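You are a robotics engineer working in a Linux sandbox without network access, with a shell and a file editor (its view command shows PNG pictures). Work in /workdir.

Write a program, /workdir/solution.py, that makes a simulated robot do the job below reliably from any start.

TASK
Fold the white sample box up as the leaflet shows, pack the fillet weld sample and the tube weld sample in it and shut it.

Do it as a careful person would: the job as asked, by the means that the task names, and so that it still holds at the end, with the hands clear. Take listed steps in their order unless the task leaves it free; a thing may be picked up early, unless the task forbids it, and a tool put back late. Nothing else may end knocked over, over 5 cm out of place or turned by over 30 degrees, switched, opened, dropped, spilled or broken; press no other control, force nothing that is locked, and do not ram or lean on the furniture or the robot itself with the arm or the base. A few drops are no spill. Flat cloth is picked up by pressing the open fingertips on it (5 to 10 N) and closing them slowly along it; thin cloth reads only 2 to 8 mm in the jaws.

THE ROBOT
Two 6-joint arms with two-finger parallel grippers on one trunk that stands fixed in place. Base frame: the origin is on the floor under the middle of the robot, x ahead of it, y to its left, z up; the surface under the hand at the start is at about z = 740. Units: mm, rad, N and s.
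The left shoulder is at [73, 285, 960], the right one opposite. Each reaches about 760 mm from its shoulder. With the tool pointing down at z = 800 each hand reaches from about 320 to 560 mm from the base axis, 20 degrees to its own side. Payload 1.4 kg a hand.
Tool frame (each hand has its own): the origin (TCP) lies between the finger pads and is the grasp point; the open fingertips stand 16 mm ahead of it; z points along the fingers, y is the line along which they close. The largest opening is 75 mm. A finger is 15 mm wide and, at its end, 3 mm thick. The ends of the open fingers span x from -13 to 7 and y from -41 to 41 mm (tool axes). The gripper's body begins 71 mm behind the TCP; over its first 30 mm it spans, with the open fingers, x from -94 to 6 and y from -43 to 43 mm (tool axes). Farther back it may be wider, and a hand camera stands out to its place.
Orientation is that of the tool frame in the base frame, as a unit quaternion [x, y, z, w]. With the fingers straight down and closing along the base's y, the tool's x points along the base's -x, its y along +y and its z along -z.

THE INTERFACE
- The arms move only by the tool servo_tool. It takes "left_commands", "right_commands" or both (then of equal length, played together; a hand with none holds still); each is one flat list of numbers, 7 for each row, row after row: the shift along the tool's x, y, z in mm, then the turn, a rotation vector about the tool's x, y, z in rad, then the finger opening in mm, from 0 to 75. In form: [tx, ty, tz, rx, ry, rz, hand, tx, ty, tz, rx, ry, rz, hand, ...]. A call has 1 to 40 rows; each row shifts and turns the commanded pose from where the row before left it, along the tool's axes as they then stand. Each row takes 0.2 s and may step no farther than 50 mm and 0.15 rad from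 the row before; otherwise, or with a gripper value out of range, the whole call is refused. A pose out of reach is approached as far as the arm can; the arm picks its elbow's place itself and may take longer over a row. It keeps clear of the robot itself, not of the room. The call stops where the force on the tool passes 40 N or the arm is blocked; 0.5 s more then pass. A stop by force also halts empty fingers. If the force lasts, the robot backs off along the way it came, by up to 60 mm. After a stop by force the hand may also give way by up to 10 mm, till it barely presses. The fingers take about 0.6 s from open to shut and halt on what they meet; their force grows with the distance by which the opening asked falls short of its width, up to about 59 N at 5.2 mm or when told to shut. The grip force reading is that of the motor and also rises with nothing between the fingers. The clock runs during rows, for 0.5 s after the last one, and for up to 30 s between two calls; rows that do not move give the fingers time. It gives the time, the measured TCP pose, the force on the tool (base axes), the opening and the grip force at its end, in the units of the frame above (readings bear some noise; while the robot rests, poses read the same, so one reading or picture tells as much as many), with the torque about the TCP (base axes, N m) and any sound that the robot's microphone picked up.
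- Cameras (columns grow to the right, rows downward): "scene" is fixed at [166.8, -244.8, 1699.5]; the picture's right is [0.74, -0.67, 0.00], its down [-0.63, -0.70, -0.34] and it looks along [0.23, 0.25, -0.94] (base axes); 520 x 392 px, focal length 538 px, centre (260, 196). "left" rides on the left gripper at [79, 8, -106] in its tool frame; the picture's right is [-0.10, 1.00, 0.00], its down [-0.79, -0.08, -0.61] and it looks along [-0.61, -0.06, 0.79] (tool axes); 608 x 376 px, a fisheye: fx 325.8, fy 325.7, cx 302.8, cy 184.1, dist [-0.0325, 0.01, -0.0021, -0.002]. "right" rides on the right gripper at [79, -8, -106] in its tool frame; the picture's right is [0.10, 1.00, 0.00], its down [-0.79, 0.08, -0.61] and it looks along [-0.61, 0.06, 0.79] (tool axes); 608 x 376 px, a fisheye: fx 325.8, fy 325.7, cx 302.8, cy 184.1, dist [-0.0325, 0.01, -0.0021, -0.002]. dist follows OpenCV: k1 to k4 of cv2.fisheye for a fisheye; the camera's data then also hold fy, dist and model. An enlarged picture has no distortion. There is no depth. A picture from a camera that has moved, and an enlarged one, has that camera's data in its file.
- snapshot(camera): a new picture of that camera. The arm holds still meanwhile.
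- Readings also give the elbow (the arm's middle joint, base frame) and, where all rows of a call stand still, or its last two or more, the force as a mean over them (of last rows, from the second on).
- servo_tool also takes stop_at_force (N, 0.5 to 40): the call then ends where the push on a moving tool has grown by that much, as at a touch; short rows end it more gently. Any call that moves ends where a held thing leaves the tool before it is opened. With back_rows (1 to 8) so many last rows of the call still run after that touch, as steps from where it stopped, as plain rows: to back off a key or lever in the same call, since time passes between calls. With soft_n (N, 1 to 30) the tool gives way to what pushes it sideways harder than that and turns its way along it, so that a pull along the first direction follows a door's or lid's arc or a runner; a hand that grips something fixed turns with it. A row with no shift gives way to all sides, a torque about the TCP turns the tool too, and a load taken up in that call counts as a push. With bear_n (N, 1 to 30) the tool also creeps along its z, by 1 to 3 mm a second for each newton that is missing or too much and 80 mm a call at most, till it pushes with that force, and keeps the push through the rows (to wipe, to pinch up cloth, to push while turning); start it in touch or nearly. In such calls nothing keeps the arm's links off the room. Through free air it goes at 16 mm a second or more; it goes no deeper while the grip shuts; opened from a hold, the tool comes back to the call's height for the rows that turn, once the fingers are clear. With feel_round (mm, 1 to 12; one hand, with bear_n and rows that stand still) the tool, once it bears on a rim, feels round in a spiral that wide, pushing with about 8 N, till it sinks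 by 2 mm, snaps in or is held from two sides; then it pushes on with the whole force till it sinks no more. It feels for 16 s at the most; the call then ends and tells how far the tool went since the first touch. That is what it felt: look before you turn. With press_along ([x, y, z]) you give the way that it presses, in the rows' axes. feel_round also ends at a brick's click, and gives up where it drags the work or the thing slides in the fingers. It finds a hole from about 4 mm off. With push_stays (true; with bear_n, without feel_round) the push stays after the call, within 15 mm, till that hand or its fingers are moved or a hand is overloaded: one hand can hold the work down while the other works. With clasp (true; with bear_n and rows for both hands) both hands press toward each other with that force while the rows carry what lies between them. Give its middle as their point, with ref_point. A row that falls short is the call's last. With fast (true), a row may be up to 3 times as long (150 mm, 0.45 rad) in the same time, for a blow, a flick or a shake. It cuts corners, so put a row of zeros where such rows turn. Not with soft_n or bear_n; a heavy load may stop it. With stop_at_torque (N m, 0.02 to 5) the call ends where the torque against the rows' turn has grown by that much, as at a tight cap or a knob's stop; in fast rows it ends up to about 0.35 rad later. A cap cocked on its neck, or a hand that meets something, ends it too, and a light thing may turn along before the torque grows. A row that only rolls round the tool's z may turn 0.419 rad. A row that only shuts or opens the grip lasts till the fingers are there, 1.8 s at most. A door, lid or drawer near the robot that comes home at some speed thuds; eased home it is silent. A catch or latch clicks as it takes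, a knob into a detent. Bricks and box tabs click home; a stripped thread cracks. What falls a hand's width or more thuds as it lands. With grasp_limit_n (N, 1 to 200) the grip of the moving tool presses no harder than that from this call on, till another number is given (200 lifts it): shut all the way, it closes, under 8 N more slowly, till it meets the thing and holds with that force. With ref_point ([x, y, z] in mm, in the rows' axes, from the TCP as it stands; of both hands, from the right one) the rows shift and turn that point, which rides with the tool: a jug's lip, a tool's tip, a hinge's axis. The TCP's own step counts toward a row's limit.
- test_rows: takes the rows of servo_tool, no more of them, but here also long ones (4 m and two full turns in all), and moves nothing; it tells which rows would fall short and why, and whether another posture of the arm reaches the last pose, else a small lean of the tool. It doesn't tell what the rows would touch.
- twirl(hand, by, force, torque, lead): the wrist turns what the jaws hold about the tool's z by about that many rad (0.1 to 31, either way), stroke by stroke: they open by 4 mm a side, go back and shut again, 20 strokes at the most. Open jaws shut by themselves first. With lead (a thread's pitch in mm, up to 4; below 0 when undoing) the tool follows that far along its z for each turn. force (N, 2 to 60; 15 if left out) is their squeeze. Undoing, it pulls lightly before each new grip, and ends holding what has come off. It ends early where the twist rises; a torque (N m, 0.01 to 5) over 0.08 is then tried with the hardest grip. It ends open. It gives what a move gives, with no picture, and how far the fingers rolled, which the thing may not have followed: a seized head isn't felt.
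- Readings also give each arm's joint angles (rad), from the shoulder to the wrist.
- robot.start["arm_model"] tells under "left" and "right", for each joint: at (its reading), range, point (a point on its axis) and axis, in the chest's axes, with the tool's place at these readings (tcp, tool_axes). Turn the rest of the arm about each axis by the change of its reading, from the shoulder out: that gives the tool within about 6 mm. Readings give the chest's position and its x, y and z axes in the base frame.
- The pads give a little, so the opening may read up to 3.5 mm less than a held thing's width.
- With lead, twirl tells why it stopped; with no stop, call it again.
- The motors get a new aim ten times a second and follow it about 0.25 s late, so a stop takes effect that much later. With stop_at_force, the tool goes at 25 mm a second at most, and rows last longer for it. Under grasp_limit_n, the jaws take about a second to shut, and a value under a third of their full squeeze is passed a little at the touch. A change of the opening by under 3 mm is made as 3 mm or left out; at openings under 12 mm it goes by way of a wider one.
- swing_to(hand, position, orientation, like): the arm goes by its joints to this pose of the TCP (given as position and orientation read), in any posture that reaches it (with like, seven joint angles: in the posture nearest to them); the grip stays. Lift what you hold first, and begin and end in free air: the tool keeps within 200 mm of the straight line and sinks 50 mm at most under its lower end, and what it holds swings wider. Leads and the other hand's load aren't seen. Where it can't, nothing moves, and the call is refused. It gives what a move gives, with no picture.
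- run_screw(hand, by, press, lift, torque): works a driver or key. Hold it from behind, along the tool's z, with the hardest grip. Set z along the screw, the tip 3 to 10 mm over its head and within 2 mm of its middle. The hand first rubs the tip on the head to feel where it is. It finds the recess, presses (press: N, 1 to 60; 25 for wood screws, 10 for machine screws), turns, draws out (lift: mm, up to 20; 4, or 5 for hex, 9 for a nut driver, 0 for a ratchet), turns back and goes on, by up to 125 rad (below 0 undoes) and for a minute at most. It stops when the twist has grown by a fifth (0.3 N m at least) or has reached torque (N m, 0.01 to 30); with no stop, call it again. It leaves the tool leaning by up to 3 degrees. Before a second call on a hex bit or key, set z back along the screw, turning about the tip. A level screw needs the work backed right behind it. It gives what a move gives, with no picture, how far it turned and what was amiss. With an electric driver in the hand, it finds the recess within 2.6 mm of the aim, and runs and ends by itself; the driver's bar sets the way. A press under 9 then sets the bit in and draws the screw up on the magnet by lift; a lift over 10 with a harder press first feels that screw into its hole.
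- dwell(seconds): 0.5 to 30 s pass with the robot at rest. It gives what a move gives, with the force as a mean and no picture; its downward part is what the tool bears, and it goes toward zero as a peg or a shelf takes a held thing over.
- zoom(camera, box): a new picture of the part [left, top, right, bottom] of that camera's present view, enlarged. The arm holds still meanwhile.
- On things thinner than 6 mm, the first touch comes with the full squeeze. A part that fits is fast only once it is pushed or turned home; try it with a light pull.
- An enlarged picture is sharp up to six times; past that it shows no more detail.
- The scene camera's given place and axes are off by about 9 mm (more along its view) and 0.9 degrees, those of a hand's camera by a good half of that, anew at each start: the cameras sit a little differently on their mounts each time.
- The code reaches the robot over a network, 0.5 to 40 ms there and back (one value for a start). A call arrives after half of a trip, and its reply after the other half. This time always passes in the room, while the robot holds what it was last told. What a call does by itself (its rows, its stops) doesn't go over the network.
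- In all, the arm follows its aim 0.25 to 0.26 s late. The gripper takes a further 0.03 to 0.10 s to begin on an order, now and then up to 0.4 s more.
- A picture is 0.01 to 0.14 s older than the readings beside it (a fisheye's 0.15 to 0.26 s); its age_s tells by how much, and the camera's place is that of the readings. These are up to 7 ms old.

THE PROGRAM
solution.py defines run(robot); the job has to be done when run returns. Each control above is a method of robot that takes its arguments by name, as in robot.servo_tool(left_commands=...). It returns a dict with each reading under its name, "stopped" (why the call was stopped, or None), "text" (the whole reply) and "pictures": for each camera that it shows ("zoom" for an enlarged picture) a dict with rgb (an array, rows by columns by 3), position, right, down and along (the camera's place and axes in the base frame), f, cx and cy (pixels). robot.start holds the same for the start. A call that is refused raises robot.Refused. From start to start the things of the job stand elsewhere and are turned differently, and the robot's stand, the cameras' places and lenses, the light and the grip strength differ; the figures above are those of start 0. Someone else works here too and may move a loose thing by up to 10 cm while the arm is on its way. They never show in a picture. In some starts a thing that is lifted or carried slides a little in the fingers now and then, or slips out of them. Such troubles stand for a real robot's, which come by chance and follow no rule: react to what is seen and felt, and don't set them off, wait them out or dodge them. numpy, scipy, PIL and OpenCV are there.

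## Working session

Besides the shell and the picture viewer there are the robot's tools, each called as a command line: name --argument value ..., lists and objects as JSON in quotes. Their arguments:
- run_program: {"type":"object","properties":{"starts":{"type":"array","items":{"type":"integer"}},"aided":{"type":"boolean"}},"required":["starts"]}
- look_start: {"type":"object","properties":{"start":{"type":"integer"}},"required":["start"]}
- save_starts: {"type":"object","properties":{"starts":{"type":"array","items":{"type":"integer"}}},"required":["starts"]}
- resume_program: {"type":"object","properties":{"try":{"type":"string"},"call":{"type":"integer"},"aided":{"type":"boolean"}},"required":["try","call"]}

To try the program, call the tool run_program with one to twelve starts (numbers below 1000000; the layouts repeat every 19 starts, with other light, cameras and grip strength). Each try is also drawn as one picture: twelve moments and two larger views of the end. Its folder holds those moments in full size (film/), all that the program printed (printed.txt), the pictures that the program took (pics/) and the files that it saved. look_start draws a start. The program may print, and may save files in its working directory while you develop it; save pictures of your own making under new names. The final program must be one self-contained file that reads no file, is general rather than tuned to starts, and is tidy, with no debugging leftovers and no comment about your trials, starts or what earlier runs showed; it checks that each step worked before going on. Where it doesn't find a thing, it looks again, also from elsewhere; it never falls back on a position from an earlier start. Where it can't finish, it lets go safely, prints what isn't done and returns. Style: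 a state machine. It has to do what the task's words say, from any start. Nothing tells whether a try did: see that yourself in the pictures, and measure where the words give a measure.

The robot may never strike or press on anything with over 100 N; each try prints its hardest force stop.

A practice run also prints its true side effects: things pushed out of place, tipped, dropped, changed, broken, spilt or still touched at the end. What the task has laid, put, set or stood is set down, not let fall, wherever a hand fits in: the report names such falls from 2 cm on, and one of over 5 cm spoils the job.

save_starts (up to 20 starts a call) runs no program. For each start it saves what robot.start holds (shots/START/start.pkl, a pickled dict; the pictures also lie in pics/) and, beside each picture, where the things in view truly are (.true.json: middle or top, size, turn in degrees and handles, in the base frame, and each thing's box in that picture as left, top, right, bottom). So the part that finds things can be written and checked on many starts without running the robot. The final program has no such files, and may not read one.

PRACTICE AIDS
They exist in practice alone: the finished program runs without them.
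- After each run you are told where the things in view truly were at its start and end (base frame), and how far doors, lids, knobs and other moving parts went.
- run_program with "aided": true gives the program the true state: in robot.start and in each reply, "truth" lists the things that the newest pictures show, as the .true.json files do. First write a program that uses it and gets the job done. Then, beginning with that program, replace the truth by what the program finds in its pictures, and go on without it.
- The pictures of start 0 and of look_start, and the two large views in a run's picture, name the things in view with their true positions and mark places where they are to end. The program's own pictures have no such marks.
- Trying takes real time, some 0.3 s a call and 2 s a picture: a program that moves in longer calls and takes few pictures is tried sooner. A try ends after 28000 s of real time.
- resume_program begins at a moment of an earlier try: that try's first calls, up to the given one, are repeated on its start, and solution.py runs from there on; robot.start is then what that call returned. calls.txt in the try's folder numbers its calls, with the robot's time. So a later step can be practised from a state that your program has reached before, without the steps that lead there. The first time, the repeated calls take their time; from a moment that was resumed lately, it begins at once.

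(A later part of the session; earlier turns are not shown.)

```bash
cd /workdir; cat src/g_crew.py
```

```text
OTHER = {'left': 'right', 'right': 'left'}
STANDBY = {h: pose(aim(-UP, [0, 1, 0]), [290, 330 * SIDE[h], 950]) for h in HANDS}
LOOKOUTS = {h: [pose(about(CROSSWISE, -tilt) @ aim(-UP, CROSSWISE), (x, y * SIDE[h], z))
                for x, y, z, tilt in ((290, 330, 990, 0), (320, 130, 990, 0), (400, 260, 1060, 22))] for h in HANDS}
VIEW_DISTANCE = 125.0
HOLD_FORCE, DRAG_FORCE, TABLE_GRIP = 23.0, 8.0, 0.42
GUIDE_GAIN = np.array([0.12, 0.12, 0.35])  # N / mm
EASY, DRAG_COST = 20.0, 5.0
BETWEEN_ARMS = np.array([380.0, 0.0])
PLACES = np.array([(x, y, math.radians(yaw)) for x in range(300, 501, 25) for y in range(-175, 246, 35) for yaw in range(-45, 46, 15)])
DRAG_SPOTS = [(0, 0, 0), (30, 40, 0.5), (-30, 40, 0.5), (30, -40, 0.5), (-30, -40, 0.5)]
ROLL = ['front', 'top', 'inner', 'front ear+', 'front ear-']
FINGER_END = np.array([(x, y, z) for z, back, thick in ((16, -13, 3.2), (-8, -24, 9), (-24, -39, 16)) for x in (back, 7) for y in (0, thick)], float)


def finger_at(place, R, opening=0.0, finger=0):
    """The tool pose that puts the end of one finger's pad (finger 1 or -1, or 0 for between them) at a place."""
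    return pose(R, place - R @ (TIP + [0, finger * opening / 2, -0.5]))


def against(place, normal, R, opening, finger, gap=0.0):
    """The tool pose at which a finger (0: both, shut), its end as high as a place, stands a gap off a steep plane there."""
    T = finger_at(place, R, opening, finger)
    hull = np.vstack([(FINGER_END + [0, opening / 2, 0]) * [1, s, 1] for s in ((finger,) if finger else (1, -1))])
    away = normal * [1, 1, 0] / (1 - normal[2] ** 2)
    return pose(p=away * (gap - dot(apply(T, hull) - place, normal).min())) @ T


def holding_turns():
    """Orientations for a shut hand that presses down, and what each costs."""
    turns, costs = [], []
    for lean in (0, 18, 32, 45):
        for toward in np.arange(0, 360, 30) if lean else (0,):
            for roll in np.radians(np.arange(0, 360, 30)):
                turns.append(about(level(math.radians(toward)), lean) @ aim(-UP, level(roll)))
                costs.append((lean / 22) ** 2)
    return np.array(turns), np.array(costs)


HOLD_TURNS, HOLD_COSTS = holding_turns()


def hovering(T, height, along=0.4):
    """A pose drawn back till it is this much higher: straight up (along = 0), along its fingers (1) or in between."""
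    back = (1 - along) * UP - along * T[..., :3, 2]
    T = T.copy()
    T[..., :3, 3] += back * height / back[..., 2:]
    return T


def raised(hand, T, height):
    """A pose lifted to a height over the table, and drawn toward the arm's root as far as its reach demands."""
    T = pose(p=(0, 0, max(0, TABLE + height - T[2, 3]))) @ T
    home = unit((ROOT * [1, SIDE[hand], 1] - T[:3, 3]) * [1, 1, 0])
    for _ in range(4):
        T = pose(p=home * max(0, 20 - joints_for(hand, T)[1])) @ T
    return T


def remoteness(places, place):
    """How far the box's ends move between places, roughly."""
    return np.linalg.norm((places - place) * [1, 1, 170], axis=-1)


def detours(hand, start, goal):
    """Poses to pass through between two others, the plainest first."""
    yield []
    pairs = [[raised(hand, T, height) for T in (start, goal)] for height in (130, 190, 260)]
    yield from pairs
    yield from ([a, STANDBY[hand], b] for a, b in pairs)
    ends = joints_for(hand, np.array([start, goal, STANDBY[hand]]))[0]
    dice = np.random.default_rng(0)
    for k in range(60):
        q = dice.dirichlet([1, 1, 0.7]) @ ends + dice.normal(0, [0.2, 0.15, 0.15, 0.25, 0.25, 0.5])
        middle = raised(hand, arm_at(hand, np.clip(q, JOINT_LOW + 0.3, JOINT_HIGH - 0.3))[0], 110)
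        yield [pairs[0][0]] * (k % 2) + [middle] + [pairs[0][1]] * (k // 2 % 2)


def joint_path(hand, stops):
    """Tool poses, a row apart, on the way by the joints from stop to stop."""
    q = []
    for a, b in zip(stops, stops[1:]):
        T = arm_at(hand, np.linspace(a, b, 9))[0]
        shift = np.linalg.norm(np.diff(T[:, :3, 3], axis=0), axis=1).max()
        turn = np.linalg.norm(rotvec(np.swapaxes(T[:-1, :3, :3], 1, 2) @ T[1:, :3, :3]), axis=1).max()
        q += list(np.linspace(a, b, 1 + math.ceil(8 * max(shift / 36, turn / 0.12, 1e-3)))[1:])
    return arm_at(hand, np.array(q))[0]


class Stroke:
    """One way of doing a move: a hand, a cost, and its phases, lists of stops in the box frame from above the work to clear of it."""

    def __init__(self, hand, cost, *phases):
        self.hand, self.cost, self.phases = hand, cost, phases
        self.ways = [way for phase in phases for way in phase]


class Holds:
    """Tool poses in the box frame at which a hand could hold the box, with their costs.

    The hand comes with its fingers this far open, shuts them and pushes; the panels that it touches are no obstacles."""

    def __init__(self, T, cost, push, opening=0.0, touched=()):
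        self.T, self.cost, self.push, self.opening, self.touched = np.array(T), np.array(cost), push, opening, list(touched)


def pressing(spots, push=-HOLD_FORCE * UP, height=CARD + 1, turns=slice(None)):
    """Shut fingertips on the card at one of these spots (x, y, cost)."""
    T = [pose(R, (x, y, height) - R @ TIP) for x, y, _ in spots for R in HOLD_TURNS[turns]]
    return Holds(T, [spot[2] + cost for spot in spots for cost in HOLD_COSTS[turns]], push, 0.0, ROLL * (height > 20))


def pinching(angles, walls, alongs, force):
    """The fingers on both faces of one of these standing walls, at one of these places along it."""
    frames, T, costs = panel_poses(angles), [], []
    for wall, finger, along, (slant, cost) in itertools.product(walls, (1, -1), alongs, both_ways((14, 0.5), (28, 1.5), (42, 3.5))):
        point, axis = (np.array([*v, 0.0]) for v in PANELS[wall][1:3])
        out = cross(UP, axis)
        place = point + 38 * out + along * np.abs(axis) + 3.3 * (wall == 'front') * UP
        T.append(frames[wall] @ finger_at(place, about(UP, slant) @ aim(-out, finger * UP)))
        costs.append(cost + abs(along - alongs[0]) / 60)
    return Holds(T, costs, -force * UP, 32.0, list(walls) + ROLL * ('front' in walls))


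class Job:
    """Strokes that would each do a move, the ways to hold the box meanwhile, the panels touched and the angles passed."""

    def __init__(self, strokes, holds, worked, sweep=()):
        self.strokes, self.holds, self.worked, self.sweep, self.margin = strokes, holds, worked, sweep, 0.0
        work = np.mean([stroke.ways[len(stroke.ways) // 2].T[:2, 3] for stroke in strokes], 0)
        self.place = np.array([*(BETWEEN_ARMS - (work + holds.T[:, :2, 3].mean(0)) / 2), 0.0])


class Hold:
    """A hand that holds the box down; T is its true pose in the box frame, anchor its readings there."""

    def __init__(self, hand, T, push, opening):
        self.hand, self.T, self.push, self.opening, self.anchor = hand, T, push, opening, None

    def over(self, height):
        return hovering(self.T, height, 1.0 if self.opening else 0.0)


class Crew:
    """Both hands at work on the box: one holds it down while the other makes strokes."""

    def __init__(self, world):
        self.world, self.rig = world, world.rig
        self.hold, self.worker, self.worked = None, 'right', []

    def poses(self, hand, ways):
        B = self.world.box
        return Poses(self.world, hand, B @ np.array([w.T for w in ways]), np.array([w.opening for w in ways], float),
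                     np.array([w.push for w in ways]) @ B[:3, :3].T, np.array([w.point for w in ways]))

    def readings(self, hand, ways):
        B = self.world.box
        return [Way(self.world.reading_for(hand, B @ w.T), w.opening, B[:3, :3] @ w.push, w.pace, w.point) for w in ways]

    def card(self, but=(), **changes):
        return apply(self.world.box, card_points({**self.world.angles, **changes}, but))

    def free_holds(self, hand, holds, card):
        """The holds that are free of everything but the other hand: box poses, Poses, costs."""
        T, cost = holds.T, holds.cost + 6
        if self.hold and self.hold.hand == hand and np.array_equal(self.hold.push, holds.push):
            cost = cost - 6 * (np.abs(T - self.hold.T).max((1, 2)) < 1e-6)
        poses = Poses(self.world, hand, self.world.box @ T, holds.opening / 2, self.world.box[:3, :3] @ holds.push)
        keep = np.argsort(cost + tightness(poses.room))[:min(700, np.sum(poses.room > 0))]
        poses = poses.pick(keep)
        poses.room = np.minimum.reduce([poses.room, poses.gap_to(card, 4), poses.gap_to(self.world.clutter)])
        free = poses.room > 0
        return T[keep][free], poses.pick(free), cost[keep][free]

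    def choose(self, job):
        """The cost of the roomiest stroke for a job, the stroke, and a hold to go with it."""
        card = self.card(job.worked)
        ranked = []
        for stroke in job.strokes:
            poses = self.poses(stroke.hand, stroke.ways)
            room = poses.room.min() - job.margin
            if room > 0:
                room = min(room, poses.gap_to(card, 8).min(), poses.gap_to(self.world.clutter).min())
            if room > 0:
                ranked.append((stroke.cost + tightness(room), stroke, poses))
        best, holds = (np.inf, None, None), {}
        for own, stroke, poses in sorted(ranked, key=lambda entry: entry[0])[:14]:
            if own >= best[0]:
                break
            hand = OTHER[stroke.hand]
            if hand not in holds:
                swept = np.vstack([self.card(job.holds.touched, **angles) for angles in [{}, *job.sweep]])
                swept = swept[np.unique(swept.round(), axis=0, return_index=True)[1]]
                holds[hand] = self.free_holds(hand, job.holds, swept)
            T, held, cost = holds[hand]
            if len(T):
                total = own + cost + tightness(np.minimum(held.room, held.gap_from(poses) - job.margin))
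                if total.min() < best[0]:
                    best = (total.min(), stroke, Hold(hand, T[total.argmin()], job.holds.push, job.holds.opening))
        return best

    def better_place(self, job, to_beat):
        """The place (x, y, turn) for the box that makes most room for a job, or None if none beats a cost."""
        world, home = self.world, self.world.belief.x[BOX].copy()
        places = PLACES if self.standing_walls() else PLACES[PLACES[:, 2] == 0] + [0, 0, home[2]]
        places = places[world.free_for(places)]
        boxes, own = np.array([box_pose(place) for place in places]).reshape(-1, 1, 4, 4), np.full(len(places), np.inf)
        for stroke in job.strokes:
            T = boxes @ np.array([w.T for w in stroke.ways[::3]])
            own = np.minimum(own, stroke.cost + tightness(arm_room(world, stroke.hand, T.reshape(-1, 4, 4)).reshape(T.shape[:2]).min(1)))
        effort = DRAG_COST + remoteness(places, home) / 40
        hope = own + effort + remoteness(places, job.place) / 15
        best, tried = (to_beat, None), np.array([home])
        for k in np.argsort(hope):
            if len(tried) > 16:
                break
            if own[k] + effort[k] + 6 < best[0] and remoteness(tried, places[k]).min() > 40:
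                tried = np.vstack([tried, places[k]])
                world.belief.x[BOX] = places[k]
                best = min(best, (self.choose(job)[0] + effort[k], places[k]), key=lambda entry: entry[0])
        world.belief.x[BOX] = home
        return best[1]

    def standing_walls(self):
        return [name for name in ('side+', 'side-', 'front') if self.world.angles[name] > 70]

    def shunt(self, place):
        """Slides and turns the box over the table by a standing wall."""
        world, home, best = self.world, self.world.belief.x[BOX].copy(), (np.inf, None)
        self.release()
        boxes = np.array([box_pose(x) for x in np.linspace(home, place, 2 + int(remoteness(place, home) / 25))])
        for hand, wall in itertools.product(HANDS, self.standing_walls()):
            holds = pinching(world.angles, [wall], (0, 30, -30), 1.0)
            card = self.card(holds.touched)
            for T, cost in zip(holds.T, holds.cost):
                hold = Hold(hand, T, holds.push, holds.opening)
                poses = Poses(world, hand, np.concatenate([boxes @ T, boxes[[0, -1]] @ hold.over(50)]), hold.opening, NO_PUSH)
                room = poses.room.min()
                if room > 0:
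                    room = min(room, poses.pick([0]).gap_to(card, 8)[0], poses.gap_to(world.clutter).min())
                best = min(best, (cost + tightness(room), hold), key=lambda entry: entry[0])
        hold = best[1]
        if hold is None:
            if remoteness(place, home) < 50:
                raise Trouble('no hand can move the box')
            return self.shunt((home + place) / 2)
        if not self.take_hold(hold):
            return
        hand = hold.hand
        held = inv(world.tool(hand)) @ world.box
        self.rig.move(hand, *[Way(world.reading_for(hand, B @ inv(held)), 0.0, -UP, 14) for B in boxes[1:]], rest=2)
        B = world.tool(hand) @ held
        world.belief.x[BOX] = B[0, 3], B[1, 3], math.atan2(B[1, 0], B[0, 0])
        world.nudged(4.0, 2.0)
        hold.anchor = self.rig.at[hand].copy()
        self.let_go()
        self.inspect(hand)

    def drag(self, place):
        """Slides the flat blank over the table under one hand's fingertips."""
        world, best = self.world, (np.inf, None)
        shift = (place - world.belief.x[BOX]) * [1, 1, 0]
        self.release()
        for hand in HANDS:
            T, poses, cost = self.free_holds(hand, pressing(DRAG_SPOTS, -DRAG_FORCE * UP), self.card())
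            for part in (0.5, 1.0):
                later = Poses(world, hand, pose(p=part * shift) @ poses.T, 0.0, -DRAG_FORCE * UP + TABLE_GRIP * DRAG_FORCE * unit(shift))
                poses.room = np.minimum.reduce([poses.room, later.room, later.gap_to(world.clutter)])
            total = cost + tightness(poses.room)
            if len(T) and total.min() < best[0]:
                best = (total.min(), Hold(hand, T[total.argmin()], -DRAG_FORCE * UP, 0.0))
        hold = best[1]
        if hold is None:
            if np.linalg.norm(shift) < 50:
                raise Trouble('no hand can slide the box')
            return self.drag(place - shift / 2)
        if not self.take_hold(hold):
            return
        hand, start = hold.hand, world.tool(hold.hand)[:3, 3]
        way = world.reading_for(hand, pose(p=shift) @ world.tool(hand))
        pull = DRAG_FORCE * (TABLE_GRIP * unit(shift) - UP)
        self.rig.move(hand, Way(hold.anchor, 0.0, pull), Way(way, 0.0, pull, 12), rest=2)
        lack = np.clip(self.rig.miss(hand) @ unit(shift), 0, 30)
        self.rig.move(hand, Way(way, 0.0, pull + 0.12 * lack * unit(shift)), rest=3)
        hold.anchor = self.rig.at[hand].copy()
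        world.belief.x[:2] += (world.tool(hand)[:3, 3] - start)[:2]
        world.nudged(8.0, 5.0)
        self.let_go()
        self.inspect(hand)

    def release(self):
        if self.hold:
            self.withdraw(OTHER[self.hold.hand])
            self.let_go()

    def standing(self, hand):
        return Poses(self.world, hand, self.world.tool(hand, self.rig.goal[hand])[None], self.rig.opening[hand], self.rig.push[hand])

    def route(self, hand, goal, opening):
        """The roomiest of a few ways through free air to a true pose: how much room it lacks, and its rows."""
        start, other = self.world.tool(hand, self.rig.goal[hand]), self.standing(OTHER[hand])
        card, tight = self.card(), []
        for via in detours(hand, start, goal):
            stops, stretch = joints_for(hand, np.array([start] + via + [goal]))
            if stretch[1:].min() < 0:
                continue
            poses = Poses(self.world, hand, joint_path(hand, stops), max(opening, self.rig.opening[hand]), NO_PUSH)
            room = np.minimum.reduce([poses.room, poses.gap_to(card), poses.gap_to(self.world.clutter), poses.gap_from(other) + 6,
                                      poses.true[:, :, 2].min(1) - TABLE])
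            lack = (np.minimum(min(room[0], room[-1]) - 1, 18) - room).max()
            rows = [Way(T, opening) for T in arm_at(hand, poses.q)[0]]
            if lack > 0 and room.min() > 0:
                tight.append((lack, rows))
            elif room.min() > 0 and self.rig.could_play({hand: rows}):
                return 0.0, rows
        tight.sort(key=lambda entry: entry[0])
        return next((entry for entry in tight[:8] if self.rig.could_play({hand: entry[1]})), (np.inf, None))

    def travel(self, hand, goal, opening):
        lack, rows = self.route(hand, goal, opening)
        if lack > 0 and not self.hold and goal is not STANDBY[hand]:
            self.withdraw(OTHER[hand])
            lack, rows = self.route(hand, goal, opening)
        if rows is None:
            raise Trouble(f'no free way for the {hand} hand')
        self.follow(hand, rows)

    def follow(self, hand, rows):
        stop = self.rig.play({hand: rows}, rest=2)
        if stop:
            raise Trouble(f'the {hand} hand was stopped on its way: {stop}')

    def withdraw(self, hand):
        if np.linalg.norm(self.world.tool(hand)[:3, 3] - STANDBY[hand][:3, 3]) > 25:
            self.travel(hand, STANDBY[hand], self.rig.opening[hand])

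    def vantage(self, hand, target, creases, eyes):
        """The pose that shows a point and these creases best, from another place than any of these; None if there is none."""
        world = self.world
        T = np.array([pose(R, target - VIEW_DISTANCE * R[:, 2]) for R in HOLD_TURNS])
        poses = Poses(world, hand, T, self.rig.opening[hand], NO_PUSH)
        cost = HOLD_COSTS / 2 + np.abs(poses.q - self.rig.joints[hand]).max(1) + tightness(poses.room)
        poses, cost = poses.pick(np.argsort(cost)[:200]), np.sort(cost)[:200]
        cost += tightness(np.minimum.reduce([poses.gap_to(self.card()), poses.gap_to(world.clutter), poses.gap_from(self.standing(OTHER[hand]))]))
        lenses, tried, best = poses.T[:, :3, :3] @ LENS + poses.T[:, :3, 3], [], (np.inf, None)
        for k in np.argsort(cost)[:np.isfinite(cost).sum()]:
            if len(tried) < 24 and all(np.linalg.norm(lenses[k] - eye) > gap for group, gap in ((eyes, 80), (tried, 45)) for eye in group):
                tried.append(lenses[k])
                best = min(best, (cost[k] - 4 * world.clarity(hand, poses.T[k], creases), poses.T[k]), key=lambda entry: entry[0])
        return best[1]

    def looks(self, hand, target=None, here=True):
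        """Looks from where a hand is, then from one side after another, at a point or else at what is unclear of the box.

        Yields whether the box showed."""
        world, eyes = self.world, []
        if here:
            eyes.append(apply(world.tool(hand), LENS))
            yield world.look(hand)
        for _ in range(3):
            creases, frames = world.unclear, panel_poses(world.angles)
            middle = np.mean([apply(frames[name], PANEL_POINTS[name]).mean(0) for name in creases or ['base']], 0)
            T = self.vantage(hand, apply(world.box, middle) if target is None else target, creases, eyes)
            if T is None:
                return
            eyes.append(apply(T, LENS))
            rows = self.route(hand, T, self.rig.opening[hand])[1]
            if rows:
                self.follow(hand, rows)
                yield world.look(hand)

    def inspect(self, hand):
        """Looks at the box till its place and its creases are clear, with the other hand too if need be."""
        world, shown = self.world, False
        for here in (True, False):
            if not here:
                self.release()
                self.withdraw(hand)
                hand = OTHER[hand]
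            for fits in self.looks(hand, here=here):
                shown |= fits
                if shown and not world.unclear:
                    return
        if not shown:
            world.found = False
            raise Trouble('the box is not where it was')
        for crease in world.unclear:
            world.expect(crease, world.angles[crease], 2.4)

    def approach(self, hand, T, opening):
        """Brings a hand to a pose in the box frame; False if the box turns out not to be as it was thought to be."""
        world, hold = self.world, self.hold
        before = world.belief.x[:17].copy()
        self.travel(hand, world.box @ T, opening)
        there = self.rig.goal[hand]
        self.inspect(hand)
        if remoteness(world.belief.x[BOX], before[BOX]) > 25 or np.abs(world.belief.x[ANGLES] - before[ANGLES]).max() > 12 or self.hold is not hold:
            return False
        if self.rig.goal[hand] is not there:
            self.travel(hand, world.box @ T, opening)
        return True

    def take_hold(self, hold):
        """False if the box has moved meanwhile."""
        hand, world, rig = hold.hand, self.world, self.rig
        self.withdraw(OTHER[hand])
        if not self.approach(hand, hold.over(50 if hold.opening else 70), hold.opening):
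            return False
        if hold.opening:
            self.perform(hand, [Way(hold.T, hold.opening, pace=12), Way(hold.T, 0.0, pace=6)], rest=3)
        else:
            self.perform(hand, [Way(hold.over(8), 0.0, pace=20), Way(hold.T, 0.0, -3 * UP, 4)])
        hold.anchor, self.hold = rig.at[hand].copy(), hold
        rig.move(hand, Way(hold.anchor, 0.0, world.box[:3, :3] @ hold.push))
        world.nudged(2.0, 0.8)
        return True

    def let_go(self):
        if self.hold:
            hold, self.hold = self.hold, None
            self.rig.move(hold.hand, Way(hold.anchor, 0.0), Way(hold.anchor, hold.opening, pace=6), *self.readings(
                hold.hand, [Way(hold.over(8), pace=4), Way(hold.over(50 if hold.opening else 70), pace=20)]))
            self.world.nudged(2.0, 0.8)

    def back_off(self):
        """After a mishap: lifts the free hand clear of the box, then the one that holds it."""
        world, rig, hold = self.world, self.rig, self.hold
        self.hold = None
        if hold:
            rig.move(hold.hand, Way(rig.at[hold.hand], 0.0, -10 * UP))
        for hand in sorted(HANDS, key=lambda h: bool(hold) and h == hold.hand):
            T, opening = world.tool(hand), max(rig.width[hand], 24.0 * (rig.width[hand] > 1.5))
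            rise = min(TABLE + 120 - T[2, 3], 90.0)
            for along in (0.4, 1.0, 0.0) if rise > 0 else ():
                rows = rig.track(hand, [Way(rig.at[hand], opening, pace=8), Way(world.reading_for(hand, hovering(T, rise, along)), pace=10)])
                if min(spare_reach(hand, row.T) for row in rows) >= 2 and not rig.play({hand: rows}):
                    break
        world.nudged(10.0, 4.0)
        for crease in set(self.worked) - world.fixed:
            world.bent(crease, 20.0)
        self.worked = []

    def arrange(self, job):
        """Chooses a stroke, and has the box placed and held for it; None if the box has moved meanwhile."""
        cost, stroke, hold = self.choose(job)
        for _ in range(4):
            place = self.better_place(job, cost) if cost > EASY else None
            if place is None:
                break
            self.shunt(place) if self.standing_walls() else self.drag(place)
            cost, stroke, hold = self.choose(job)
        if stroke is None:
            raise Trouble(f'no room to work on the {job.worked[0]}')
        kept = self.hold and hold.hand == self.hold.hand and np.array_equal(hold.T, self.hold.T)
        if kept and np.linalg.norm(self.lack(hold.hand, hold)[:2]) < 14:
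            return stroke
        self.release()
        return stroke if self.take_hold(hold) else None

    def prepare(self, job):
        """Brings a hand to the first stop of a stroke that the robot itself finds clear."""
        self.worked = []
        for _ in range(5):
            stroke = self.arrange(job)
            if stroke and self.approach(stroke.hand, stroke.ways[0].T, stroke.ways[0].opening):
                if self.rig.could_play(self.with_hold(stroke.hand, self.rig.track(stroke.hand, self.readings(stroke.hand, stroke.ways)))):
                    self.worker, self.worked = stroke.hand, job.worked
                    self.world.nudged(4.0, 1.5)
                    return stroke
                job.margin += 7
        raise Trouble(f'the arms have no room at the {job.worked[0]}')

    def with_hold(self, hand, rows):
        """A hand's rows together with those in which the holding hand leans against its push."""
        if not self.hold or self.hold.hand == hand:
            return {hand: rows}
        push = self.world.box[:3, :3] @ self.hold.push
        return {hand: rows, self.hold.hand: [Way(self.hold.anchor, 0.0, push - 0.7 * row.push * [1, 1, 0]) for row in rows]}

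    def perform(self, hand, ways, **options):
        """Plays stops given in the box frame."""
        rows = self.rig.track(hand, self.readings(hand, ways))
        for _ in range(3):
            stop = self.rig.play(self.with_hold(hand, rows), **options)
            if not stop:
                return
            if 'left the tool' not in stop and stop != 'out of reach':
                break
            at, width = self.rig.at[hand][:3, 3], self.rig.width[hand]
            rows = rows[np.argmin([np.linalg.norm(row.T[:3, 3] - at) + abs(row.opening - width) / 2 for row in rows]):]
        raise Trouble(f'the {hand} hand was stopped at its work: {stop}')

    def together(self, ways):
        """Brings both hands to their stops at the same time."""
        stop = self.rig.play({hand: self.rig.track(hand, self.readings(hand, [way])) for hand, way in ways.items()})
        if stop:
            raise Trouble(f'the hands were stopped at their work: {stop}')

    def lack(self, hand, way):
        """How far the fingertips are from a stop, in the box frame."""
        return apply(way.T, TIP) - apply(inv(self.world.box) @ self.world.tool(hand), TIP)

    def creep(self, hand, way, within=2.5):
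        """Slides the fingertips over the table to a stop by force alone: a command far ahead of them would dig them in."""
        heading = unit(way.push * [1, 1, 0])
        for extra in np.arange(0, 3, 0.6):
            short = max(0.0, self.lack(hand, way) @ heading - 1.5)
            self.perform(hand, [Way(pose(p=-short * heading) @ way.T, way.opening, way.push + extra * (heading + 0.3 * UP), way.pace)])
            if self.lack(hand, way) @ heading < within:
                return True
        return False

    def guide(self, hand, ways, within=6.0, most=5.0):
        """Plays stops one by one, pushing harder toward each till the fingertips are there; returns what the last one lacks."""
        extra = lack = np.zeros(3)
        for way in ways:
            for _ in range(3):
                self.perform(hand, [Way(way.T, way.opening, way.push + extra, way.pace, way.point)])
                lack = self.lack(hand, way)
                extra = np.clip(extra + lack * GUIDE_GAIN, -most, most)
                if np.linalg.norm(lack) < within:
                    break
        return lack
```

```bash
cd /workdir; cat src/h_strokes.py src/j_steps.py
```

```text
CREASE_MOMENT, EAR_MOMENT = 200.0, 75.0  # N mm


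def grips(out, leans=((0, 0.0),), slants=((0, 0.0),)):
    """Hands and orientations that close along out: hand, R, the finger on that side, cost.

    With a lean the fingertips lead against out; with a slant they lead sideways."""
    across = cross(out, UP)
    for hand in HANDS:
        for finger in (1, -1):
            for lean, lean_cost in leans:
                for slant, slant_cost in slants:
                    yield hand, about(across, -lean) @ about(out, slant) @ aim(-UP, finger * out), finger, lean_cost + slant_cost


def both_ways(*pairs):
    return [(0, 0.0)] + [(s * value, cost) for value, cost in pairs for s in (1, -1)]


class Flap:
    """Panels that turn about a crease on the table and are bent as far as top.

    Places to take their edge are (along the crease, from the crease to the edge, cost); spots to hold the box are (x, y, cost)."""

    def __init__(self, crease, top, places, spots, wedge=0.0):
        point, axis = PANELS[crease][1:3]
        self.crease, self.top, self.places, self.spots, self.wedge = crease, top, places, spots, wedge
        self.hinge, self.axis = np.array([*point, CARD / 2]), np.array([*axis, 0.0])
        self.out = cross(UP, self.axis)
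        self.panels = [name for name in NAMES if moved_by(crease, name)]

    def turned(self, angle, outward, upward):
        return about(self.axis, angle) @ (outward * self.out + upward * UP)

    def place(self, along, angle, radius, above=0.0):
        return self.hinge + along * np.abs(self.axis) + self.turned(angle, radius, above)

    def job(self, strokes):
        return Job(strokes, pressing(self.spots), self.panels, [{self.crease: angle} for angle in np.arange(self.top, 0, -25)])

    def lift_job(self, opening=32.0):
        """Gets one finger under the flat edge and takes the flap round.

        One corner of the pad lifts the cut edge a little by friction while the finger rocks, so that its other corner
        stays low and can be turned in under the card."""
        strokes = []
        across = cross(self.out, UP)
        for (hand, upright, finger, _), rock, (along, length, cost) in itertools.product(grips(self.out), (1, -1), self.places):
            def way(angle, radius, above, push, pace, yaw=10, lean=10, slant=0):
                R = about(UP, -rock * yaw) @ about(across, -lean) @ about(self.out, -rock * slant) @ upright
                place = self.place(along, angle, radius, above - CARD / 2) - rock * 4 * R @ upright.T @ across
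                return Way(finger_at(place, R, opening, finger), opening, push, pace)

            def flat(reach, height, inward=0.0, upward=0.0, pace=4.0, **turn):
                return way(0, length + reach, height, self.turned(0, -inward, upward), pace, **turn)

            first = CREASE_MOMENT / length * min(1.0, 7 / length / math.radians(12))
            near = [flat(6, 45, slant=10), flat(4.5, 7, pace=15, slant=4)]
            edge = [flat(4.5, 0, 0, -1), flat(-1, 0, 3, -0.7)]
            walk = [flat(-1, 0, 2.5, -2.5), flat(-2, 0, 4, -2), flat(-2, 4, 4.5, 0, slant=10), flat(-2, 8, 4.5, first, slant=21),
                    flat(-2, 8, 4.5, first, slant=21, yaw=-3)]
            carry = self.carry(length, math.degrees(17 / length), self.top, lambda *stop: way(*stop, yaw=-2, lean=11, slant=21))
            strokes.append(Stroke(hand, cost, near, edge, walk + carry[:1], carry[1:4], carry[4:]))
        return self.job(strokes)

    def push_job(self, start, opening=32.0):
        """Gets one finger behind a flap that stands off the table and takes it round."""
        strokes = []
        for (hand, R, finger, tilt_cost), (along, length, cost) in itertools.product(
                grips(self.out, ((11, 0.0), (22, 0.5)), both_ways((20, 0.5))), self.places):
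            def way(angle, radius, above, push, pace):
                return Way(finger_at(self.place(along, angle, radius, above - CARD / 2), R, opening, finger), opening, push, pace)

            carry = self.carry(length, start, self.top, way)
            behind = [Way(pose(p=12 * self.out + rise * UP) @ carry[0].T, opening, pace=12) for rise in (50, 0)]
            strokes.append(Stroke(hand, cost + tilt_cost, behind, carry[:2], carry[2:]))
        return self.job(strokes)

    def carry(self, length, start, top, way):
        """The stops that take the flap from one angle up to another with a finger behind it, and ease it back.

        The edge sticks to the pad at first, so the finger follows its arc till the flap is steep."""
        def stop(angle, strength, pace):
            radius, under = length - np.interp(angle, (65, 115), (2, 15)), np.interp(angle, (65, 115), (4, 0))
            turn, squeeze = CREASE_MOMENT / radius, CREASE_MOMENT / length * np.interp(angle, (15, 65), (1.0, 0))
            push = self.turned(angle, -squeeze, turn) + self.turned(170, 0, self.wedge * max(0, angle - 133))
            return way(angle, radius - under * math.sin(math.radians(angle)), -under * math.cos(math.radians(angle)), strength * push, pace)

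        angles = np.union1d(np.arange(start, min(top, 127), 14), np.linspace(min(top, 133), top, 3))
        back = rest_after(top) - 16
        ways = [stop(a, 1.0, 5 if a < 50 else 8) for a in angles]
        ways += [stop(a, 0.6 * (a - back) / (top - back), 14) for a in np.linspace(top, back, 5)[1:]]
        clear = way(back, length + 8, 0, NO_PUSH, 14)
        return ways + [clear, Way(pose(p=35 * UP) @ clear.T, clear.opening)]

    def nudge_job(self, start):
        """Shut fingers push the standing wall in from outside, so that it rests as upright as its crease lets it."""
        strokes = []
        for hand, R, cost, along in ((h, R, c, a) for h in HANDS for R, c in zip(HOLD_TURNS, HOLD_COSTS) if c < 1 for a in (0,)):
            def way(angle, gap, force=0.0, rise=0.0, pace=6.0):
                T = against(self.place(along, angle, 44, -CARD / 2), self.turned(angle, 0, -1), R, 0.0, 0, gap)
                return Way(pose(p=rise * UP) @ T, 0.0, -force * self.out, pace)

            ways = [way(start, 14, rise=45), way(start, 14, pace=14), way(91, 0, 1.5), way(91, 0, 3), way(91, 0, 3), way(85, 10),
                    way(85, 12, rise=45, pace=14)]
            strokes.append(Stroke(hand, cost, ways))
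        return Job(strokes, pressing([(x, y, 0.0) for x in (-30, 30) for y in (-40, 0, 40, 180)]), self.panels)


def rest_after(angle):
    """Where a crease comes to rest after it was bent this far."""
    return max(0.57 * (angle - 12), 0.0)


class Ear:
    """An ear on a standing side wall, and finger poses about its crease."""

    def __init__(self, end, side):
        self.name, self.wall = f'{end} ear{side}', 'side' + side
        self.out = np.array([1.0 if side == '+' else -1.0, 0.0, 0.0])
        self.along = np.array([0.0, 1.0 if end == 'back' else -1.0, 0.0])
        self.sign = dot(cross(self.out, self.along), UP)

    def job(self, strokes, *touched):
        spots = [(x, y, abs(y) / 120) for x in (-30, 30) for y in (-170, -50, 0, 50, 180)]
        return Job(strokes, pressing(spots), [self.name, *touched], [{self.name: a} for a in (45, 90, 135)])

    def turn_job(self, wall, start, tops=(140, 120, 100)):
        """The fingers take the ear loosely between them and turn with it."""
        strokes = []
        for hand, finger, (slant, slant_cost), top in itertools.product(HANDS, (1, -1), both_ways((14, 0.5), (28, 2.0)), tops):
            def way(wall, angle, opening=7.0, strength=0.0, height=36.0, pace=8.0):
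                T = panel_poses({self.wall: wall, self.name: angle})[self.name]
                place = (76.5 + height) * self.out + (78.2 + 44) * self.along
                R = about(UP, slant) @ aim(-self.out, finger * UP)
                return Way(T @ finger_at(place, R), opening, T[:3, 2] * strength * EAR_MOMENT / 44, pace)

            back = rest_after(top)
            ways = [way(wall, start, 34, height=80), way(wall, start, 34, pace=12), way(87, start, pace=6)]
            ways += [way(88, a, strength=0.7) for a in np.linspace(start + 12, top, 2 + int((top - start) / 22))]
            ways += [way(88, a, strength=0.3, pace=12) for a in np.linspace(top, back, 4)[1:3]]
            ways += [way(87, back, pace=12), way(87, back, 24), way(87, back, 24, height=80, pace=14)]
            strokes.append(Stroke(hand, slant_cost + (max(tops) - top) / 12, ways))
        return self.job(strokes)

    def squash_job(self, start):
        """One finger goes round behind the half-turned ear and pinches it flat on its wall, so that it springs back square."""
        strokes = []
        for hand, R, finger, cost in grips(-self.out, slants=both_ways((12, 0.5), (24, 2.0))):
            def way(angle, gap=0.0, force=0.0, rise=0.0, pace=8.0):
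                T = panel_poses({self.wall: 90, self.name: angle})[self.name]
                place = apply(T, (76.5 + 33) * self.out + (78.2 + 35) * self.along - CARD / 2 * UP)
                pad = apply(against(place, -T[:3, 2], R, 0.0, finger, gap), TIP)
                opening = np.interp(angle, (115, 150), (92, 82)) - pad @ self.out
                push = force * T[:3, 2] * (1 if angle < 90 else np.abs(self.along))
                return Way(finger_at(pad + rise * UP, R, opening, finger), opening, push, pace)

            flat = finger_at(74.5 * self.out + 42 * self.along + 34 * UP, R)
            arc = [way(a, force=np.interp(a, (start, 130), (0.3, 1.5))) for a in np.linspace(start, 145, 6)]
            leave = [way(a, gap, pace=10) for a, gap in ((150, 0), (125, 0), (100, 2), (86, 7))] + [way(86, 7, rise=50, pace=14)]
            strokes.append(Stroke(hand, cost, [way(start, 12, rise=50), way(start, 12, pace=12)] + arc[:-1], arc[-1:],
                                  [Way(flat, 6.5, pace=4)] + [Way(flat, 6.5)] * 4 + leave))
        return self.job(strokes, self.wall)


EARS = [Ear(end, side) for end in ('back', 'front') for side in '+-']
SIDES = [Flap('side' + name, 153, [(0, 58.5, 0.5), (28, 58.5, 0), (-28, 58.5, 0), (55, 58.5, 1), (-55, 58.5, 1)],
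              [(-s * x, y, abs(y) / 40) for x in (5, 35) for y in (-60, -30, 0, 30, 60)], 1.15) for name, s in (('+', 1), ('-', -1))]
FRONT = Flap('front', 80, [(0, 120.5, 0), (10, 120.5, 0.5), (-10, 120.5, 0.5)], [(x, y, 0.0) for x in (-25, 0, 25) for y in (-30, 10, 45)])
WINGS = [Flap('wing' + name, 166, [(233, 50.3, 0), (214, 50.3, 0.5), (252, 50.3, 0.5)],
              [(-s * x, y, 0.0) for x in (15, 40) for y in (185, 215, 250, 280)]) for name, s in (('+', 1), ('-', -1))]
TUCK = Flap('flap', 130, [(0, 48.5, 0), (36, 48.5, 0.3), (-36, 48.5, 0.3)], [(x, y, 0.0) for x in (-35, 0, 35) for y in (180, 195)])
PALM = np.array([-98.0, 0.0, -63.0])


def roll_job(start, curl):
    """One finger takes the front wall up and its inner wall over the ears; the other backs the wall for the pinch.

    The hand is slanted so that its palm then bears on the roll and drives the tabs into their slots."""
    strokes = []
    for hand, R, finger, cost in grips(FRONT.out, both_ways((8, 3.0)), ((22, 0.0), (-22, 0.0))):
        if R[2, 0] < 0:
            continue
        along = 48 * np.sign(R[0, 0])

        def way(y, z, opening, push=NO_PUSH, pace=8.0):
            return Way(finger_at(np.array([along, y, z]), R, opening, -finger), opening, push, pace)

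        def bent(wall, inner, force, opening=66.0, off=0.0, rise=0.0, pace=6.0):
            crease = FRONT.place(0, wall, 58.3)
            edge = crease + FRONT.turned(inner, 62, 0) - [0, 7, 9]
            face = crease + FRONT.turned(inner, np.interp(inner, (105, 190, 250), (51, 48, 36)), -1.5 - np.interp(inner, (180, 270), (0, 6.7)))
            _, y, z = edge if inner < 105 else face - [0, 3 * (inner < 170), -4]
            return way(y - off, z + rise, opening or y + 84, [0, force[0], -force[1]], pace)

        def seated(force, opening):
            return Way(finger_at(np.array([along, -77.5, 21.5]), R), opening, -force * UP, 4, PALM)

        over = [bent(start, start + curl, (0, 0), 66, 12, 50), bent(start, start + curl, (0, 0), 66, 12, pace=14)]
        over += [bent(a, a + curl + (a - start) / 4, (a / 55, 0)) for a in np.linspace(start, 85, 6)]
        over += [bent(92, *stop) for stop in ((115, (3, 1)), (135, (2.5, 2.5)), (155, (1.5, 3.3)), (175, (0.3, 3.8))) if stop[0] > 100 + curl]
        down = [bent(90, *stop) for stop in ((192, (0, 4)), (205, (1, 4), 0), (220, (2, 3.5), 0), (235, (2.5, 3), 0), (250, (2.5, 2), 0))]
        seat = [seated(force, opening) for force, opening in ((10, 14), (19, 14), (19, 0), (24, 0), (24, 13))]
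        strokes.append(Stroke(hand, cost, over, down, seat, [seated(0, 13), way(-58, 26, 36.0), way(-58, 100, 36.0, pace=16)]))
    return Job(strokes, pressing([(x, y, 0.0) for x in (-35, 0, 35) for y in (15, 35, 52)]), ROLL + ['side+', 'side-'],
               [{'front': 90, 'top': a, 'inner': 0} for a in (0, 45, 90, 135)])


LID_PANELS = ['back', 'lid', 'wing+', 'wing-', 'flap']
RIM = 62.0
RIM_PUSH = np.array([0.0, 3.0, -14.0])


def on_lid(total, reach, above=0.0):
    """A point that rides on the lid, which has turned this far in all: first with the back wall, then on its own."""
    T = panel_poses({'back': min(total, 90), 'lid': max(total - 90, 0)})['lid']
    return apply(T, [0, 139.8 + reach, above]), T[:3, :3]


def lid_job(strokes, sweep):
    rim = pressing([(x, -78.5, abs(x) / 30) for x in (0, 25, -25)], RIM_PUSH, RIM, HOLD_TURNS[:, 1, 2] > 0.45)
    return Job(strokes, rim, LID_PANELS, sweep)


def raise_job(top=48.0):
    """Shut fingertips take the lid's far end up by friction, so far that it stays off the table."""
    strokes = []
    for hand, R, _, cost in grips(CROSSWISE, ((40, 0.0), (30, 0.5)), both_ways((8, 1.5))):
        def way(total, reach, above=0.0, inward=0.0, upward=0.0, pace=6.0):
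            place, axes = on_lid(total, reach, above)
            return Way(finger_at(place, R), 0.0, axes @ [0, -inward, upward], pace)

        carry = [way(a, 156, 0, 2.8, 1.0, 10) for a in np.linspace(12, top, 4)]
        carry += [way(top - 14, 156, 0, 1.5, 0, 12), way(top - 28, 156, pace=12), way(top - 30, 175, pace=12), way(top - 18, 185, pace=20)]
        strokes.append(Stroke(hand, cost, [way(0, 198, 70), way(0, 190, 14, pace=15), way(0, 167, 8, pace=8)], [way(0, 164, 0, 0, -1), way(0, 156, 0, 2.8, -0.7)],
                              [way(0, 156, 0, 3.5, -0.5), way(5, 156, 0, 3.2, 1.0)], [], carry))
    return lid_job(strokes, [{'back': top}])


def close_job(back, lid):
    """Shut fingers get behind the raised lid, take it up by its far edge and push it over the box."""
    strokes = []
    corner = apply(panel_poses({'back': back, 'lid': lid})['lid'], [0, 293, 0])
    start = math.degrees(math.atan2(corner[2], corner[1] - 81.5))
    for hand, R, finger, cost in grips(CROSSWISE, ((45, 0.0), (35, 0.5)), both_ways((14, 0.5), (28, 2.0))):
        def under(total, inward, upward, off=(0, 0, 0)):
            place, axes = on_lid(total, 153.2)
            return Way(finger_at(place + off + R @ [0, 9 * finger, 20], R), 0.0, axes @ [0, -inward, upward], 12)

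        def behind(total, reach, force, pace=12.0):
            place, axes = on_lid(total, reach, -4.5)
            return Way(finger_at(place, R), 0.0, force * axes[:, 2], pace)

        up = [under(start, 0, 0, (0, 24, 50)), under(start, 0, 0, (0, 20, -4)), under(start, 0.8, 0.5, (0, 0, -4))]
        up += [under(a, np.interp(a, (15, 50), (0.8, 0)), 1.0) for a in np.linspace(start + 8, max(start + 12, 62), 4)]
        if back + lid > 60:
            face = panel_poses({'back': back, 'lid': lid})['lid']
            up = [Way(finger_at(apply(face, [0, 139.8 + reach, -off]), R), 0.0, pace=12) for reach, off in ((150, 45), (120, 20), (120, 4))]
        up += [behind(*stop) for stop in ((78, 128, 1.3), (95, 118, 1.6), (110, 112, 1.6), (125, 105, 1.6), (140, 100, 1.6)) if stop[0] > back + lid + 8]
        home = [behind(174, 104, 2.5, 6), behind(181, 108, 2.5, 3)]
        strokes.append(Stroke(hand, cost, up, [behind(a, 100, 1.8, 4) for a in (154, 158, 162, 167)], home,
                              [behind(176, 108, 0, 6), Way(pose(p=60 * UP) @ home[-1].T, 0.0)]))
    return lid_job(strokes, [{'back': 90, 'lid': a} for a in (30, 50)])


def tucking(hold, y, z, force=0.0, pace=6.0):
    """The stop at which the hand that held the rim bears on an upright face above it."""
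    place = np.array([apply(hold.T, TIP)[0], y, z])
    return Way(against(place, -CROSSWISE, hold.T[:3, :3], 0.0, 0), 0.0, force * CROSSWISE, pace)


def play(crew, job):
    """Makes a stroke; every second phase of it is felt through stop by stop."""
    stroke = crew.prepare(job)
    for k, phase in enumerate(stroke.phases):
        crew.guide(stroke.hand, phase) if k % 2 else crew.perform(stroke.hand, phase)


def lift(crew, job):
    """Takes a flat flap up by its edge, in another way each time that the finger does not get under it; True if it did."""
    for _ in range(3):
        stroke = crew.prepare(job)
        hand, (near, edge, walk, rise, carry) = stroke.hand, stroke.phases
        crew.perform(hand, near)
        crew.rig.settle(hand)
        crew.perform(hand, edge[:1])
        crew.creep(hand, edge[1])
        crew.perform(hand, walk)
        if np.linalg.norm(crew.lack(hand, walk[-1])) < 14:
            crew.guide(hand, rise)
            crew.perform(hand, carry)
            return True
        crew.perform(hand, [Way(pose(p=40 * UP) @ walk[-1].T, walk[-1].opening, pace=14)])
        stroke.cost += 3
    return False


def roll(crew, job):
    """Rolls the front wall over the ears and works it down till both tabs have clicked; False if it jams."""
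    stroke = crew.prepare(job)
    hand, (over, down, seat, leave), before = stroke.hand, stroke.phases, crew.rig.clicks
    crew.perform(hand, over)
    if any(crew.guide(hand, [way], most=8.0)[2] < -14 for way in down):
        crew.perform(hand, [Way(pose(p=50 * UP) @ over[-1].T, over[-1].opening, pace=10)])
        return False
    for way in seat * 3:
        crew.perform(hand, [way], rest=3)
        if crew.rig.clicks >= before + 2:
            break
    crew.perform(hand, leave)
    return crew.rig.clicks >= before + 2


def shut(crew, job):
    """One hand brings the lid over; the other leaves the rim and keeps the flap bent in till its edge is inside the box."""
    stroke = crew.prepare(job)
    hand, (up, down, home, leave), hold = stroke.hand, stroke.phases, crew.hold
    crew.perform(hand, up)
    crew.hold = None
    crew.rig.move(hold.hand, Way(hold.anchor, 0.0))
    crew.perform(hold.hand, [tucking(hold, -78, 72, pace=4), tucking(hold, -108, 94, pace=10)])
    crew.guide(hand, down[:1], within=4)
    crew.perform(hold.hand, [tucking(hold, -80, 94, 1.0), tucking(hold, -66, 92, 2.5)])
    for way, (y, z) in zip(down[1:], ((-66, 81), (-66, 73), (-69, 72))):
        crew.together({hand: way, hold.hand: tucking(hold, y, z, 2.5, 4)})
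    crew.perform(hold.hand, [tucking(hold, -95, 76), tucking(hold, -115, 120, pace=20)])
    crew.guide(hand, home, within=3)
    crew.perform(hand, leave)
    crew.withdraw(hand)
    crew.worker = hold.hand
```

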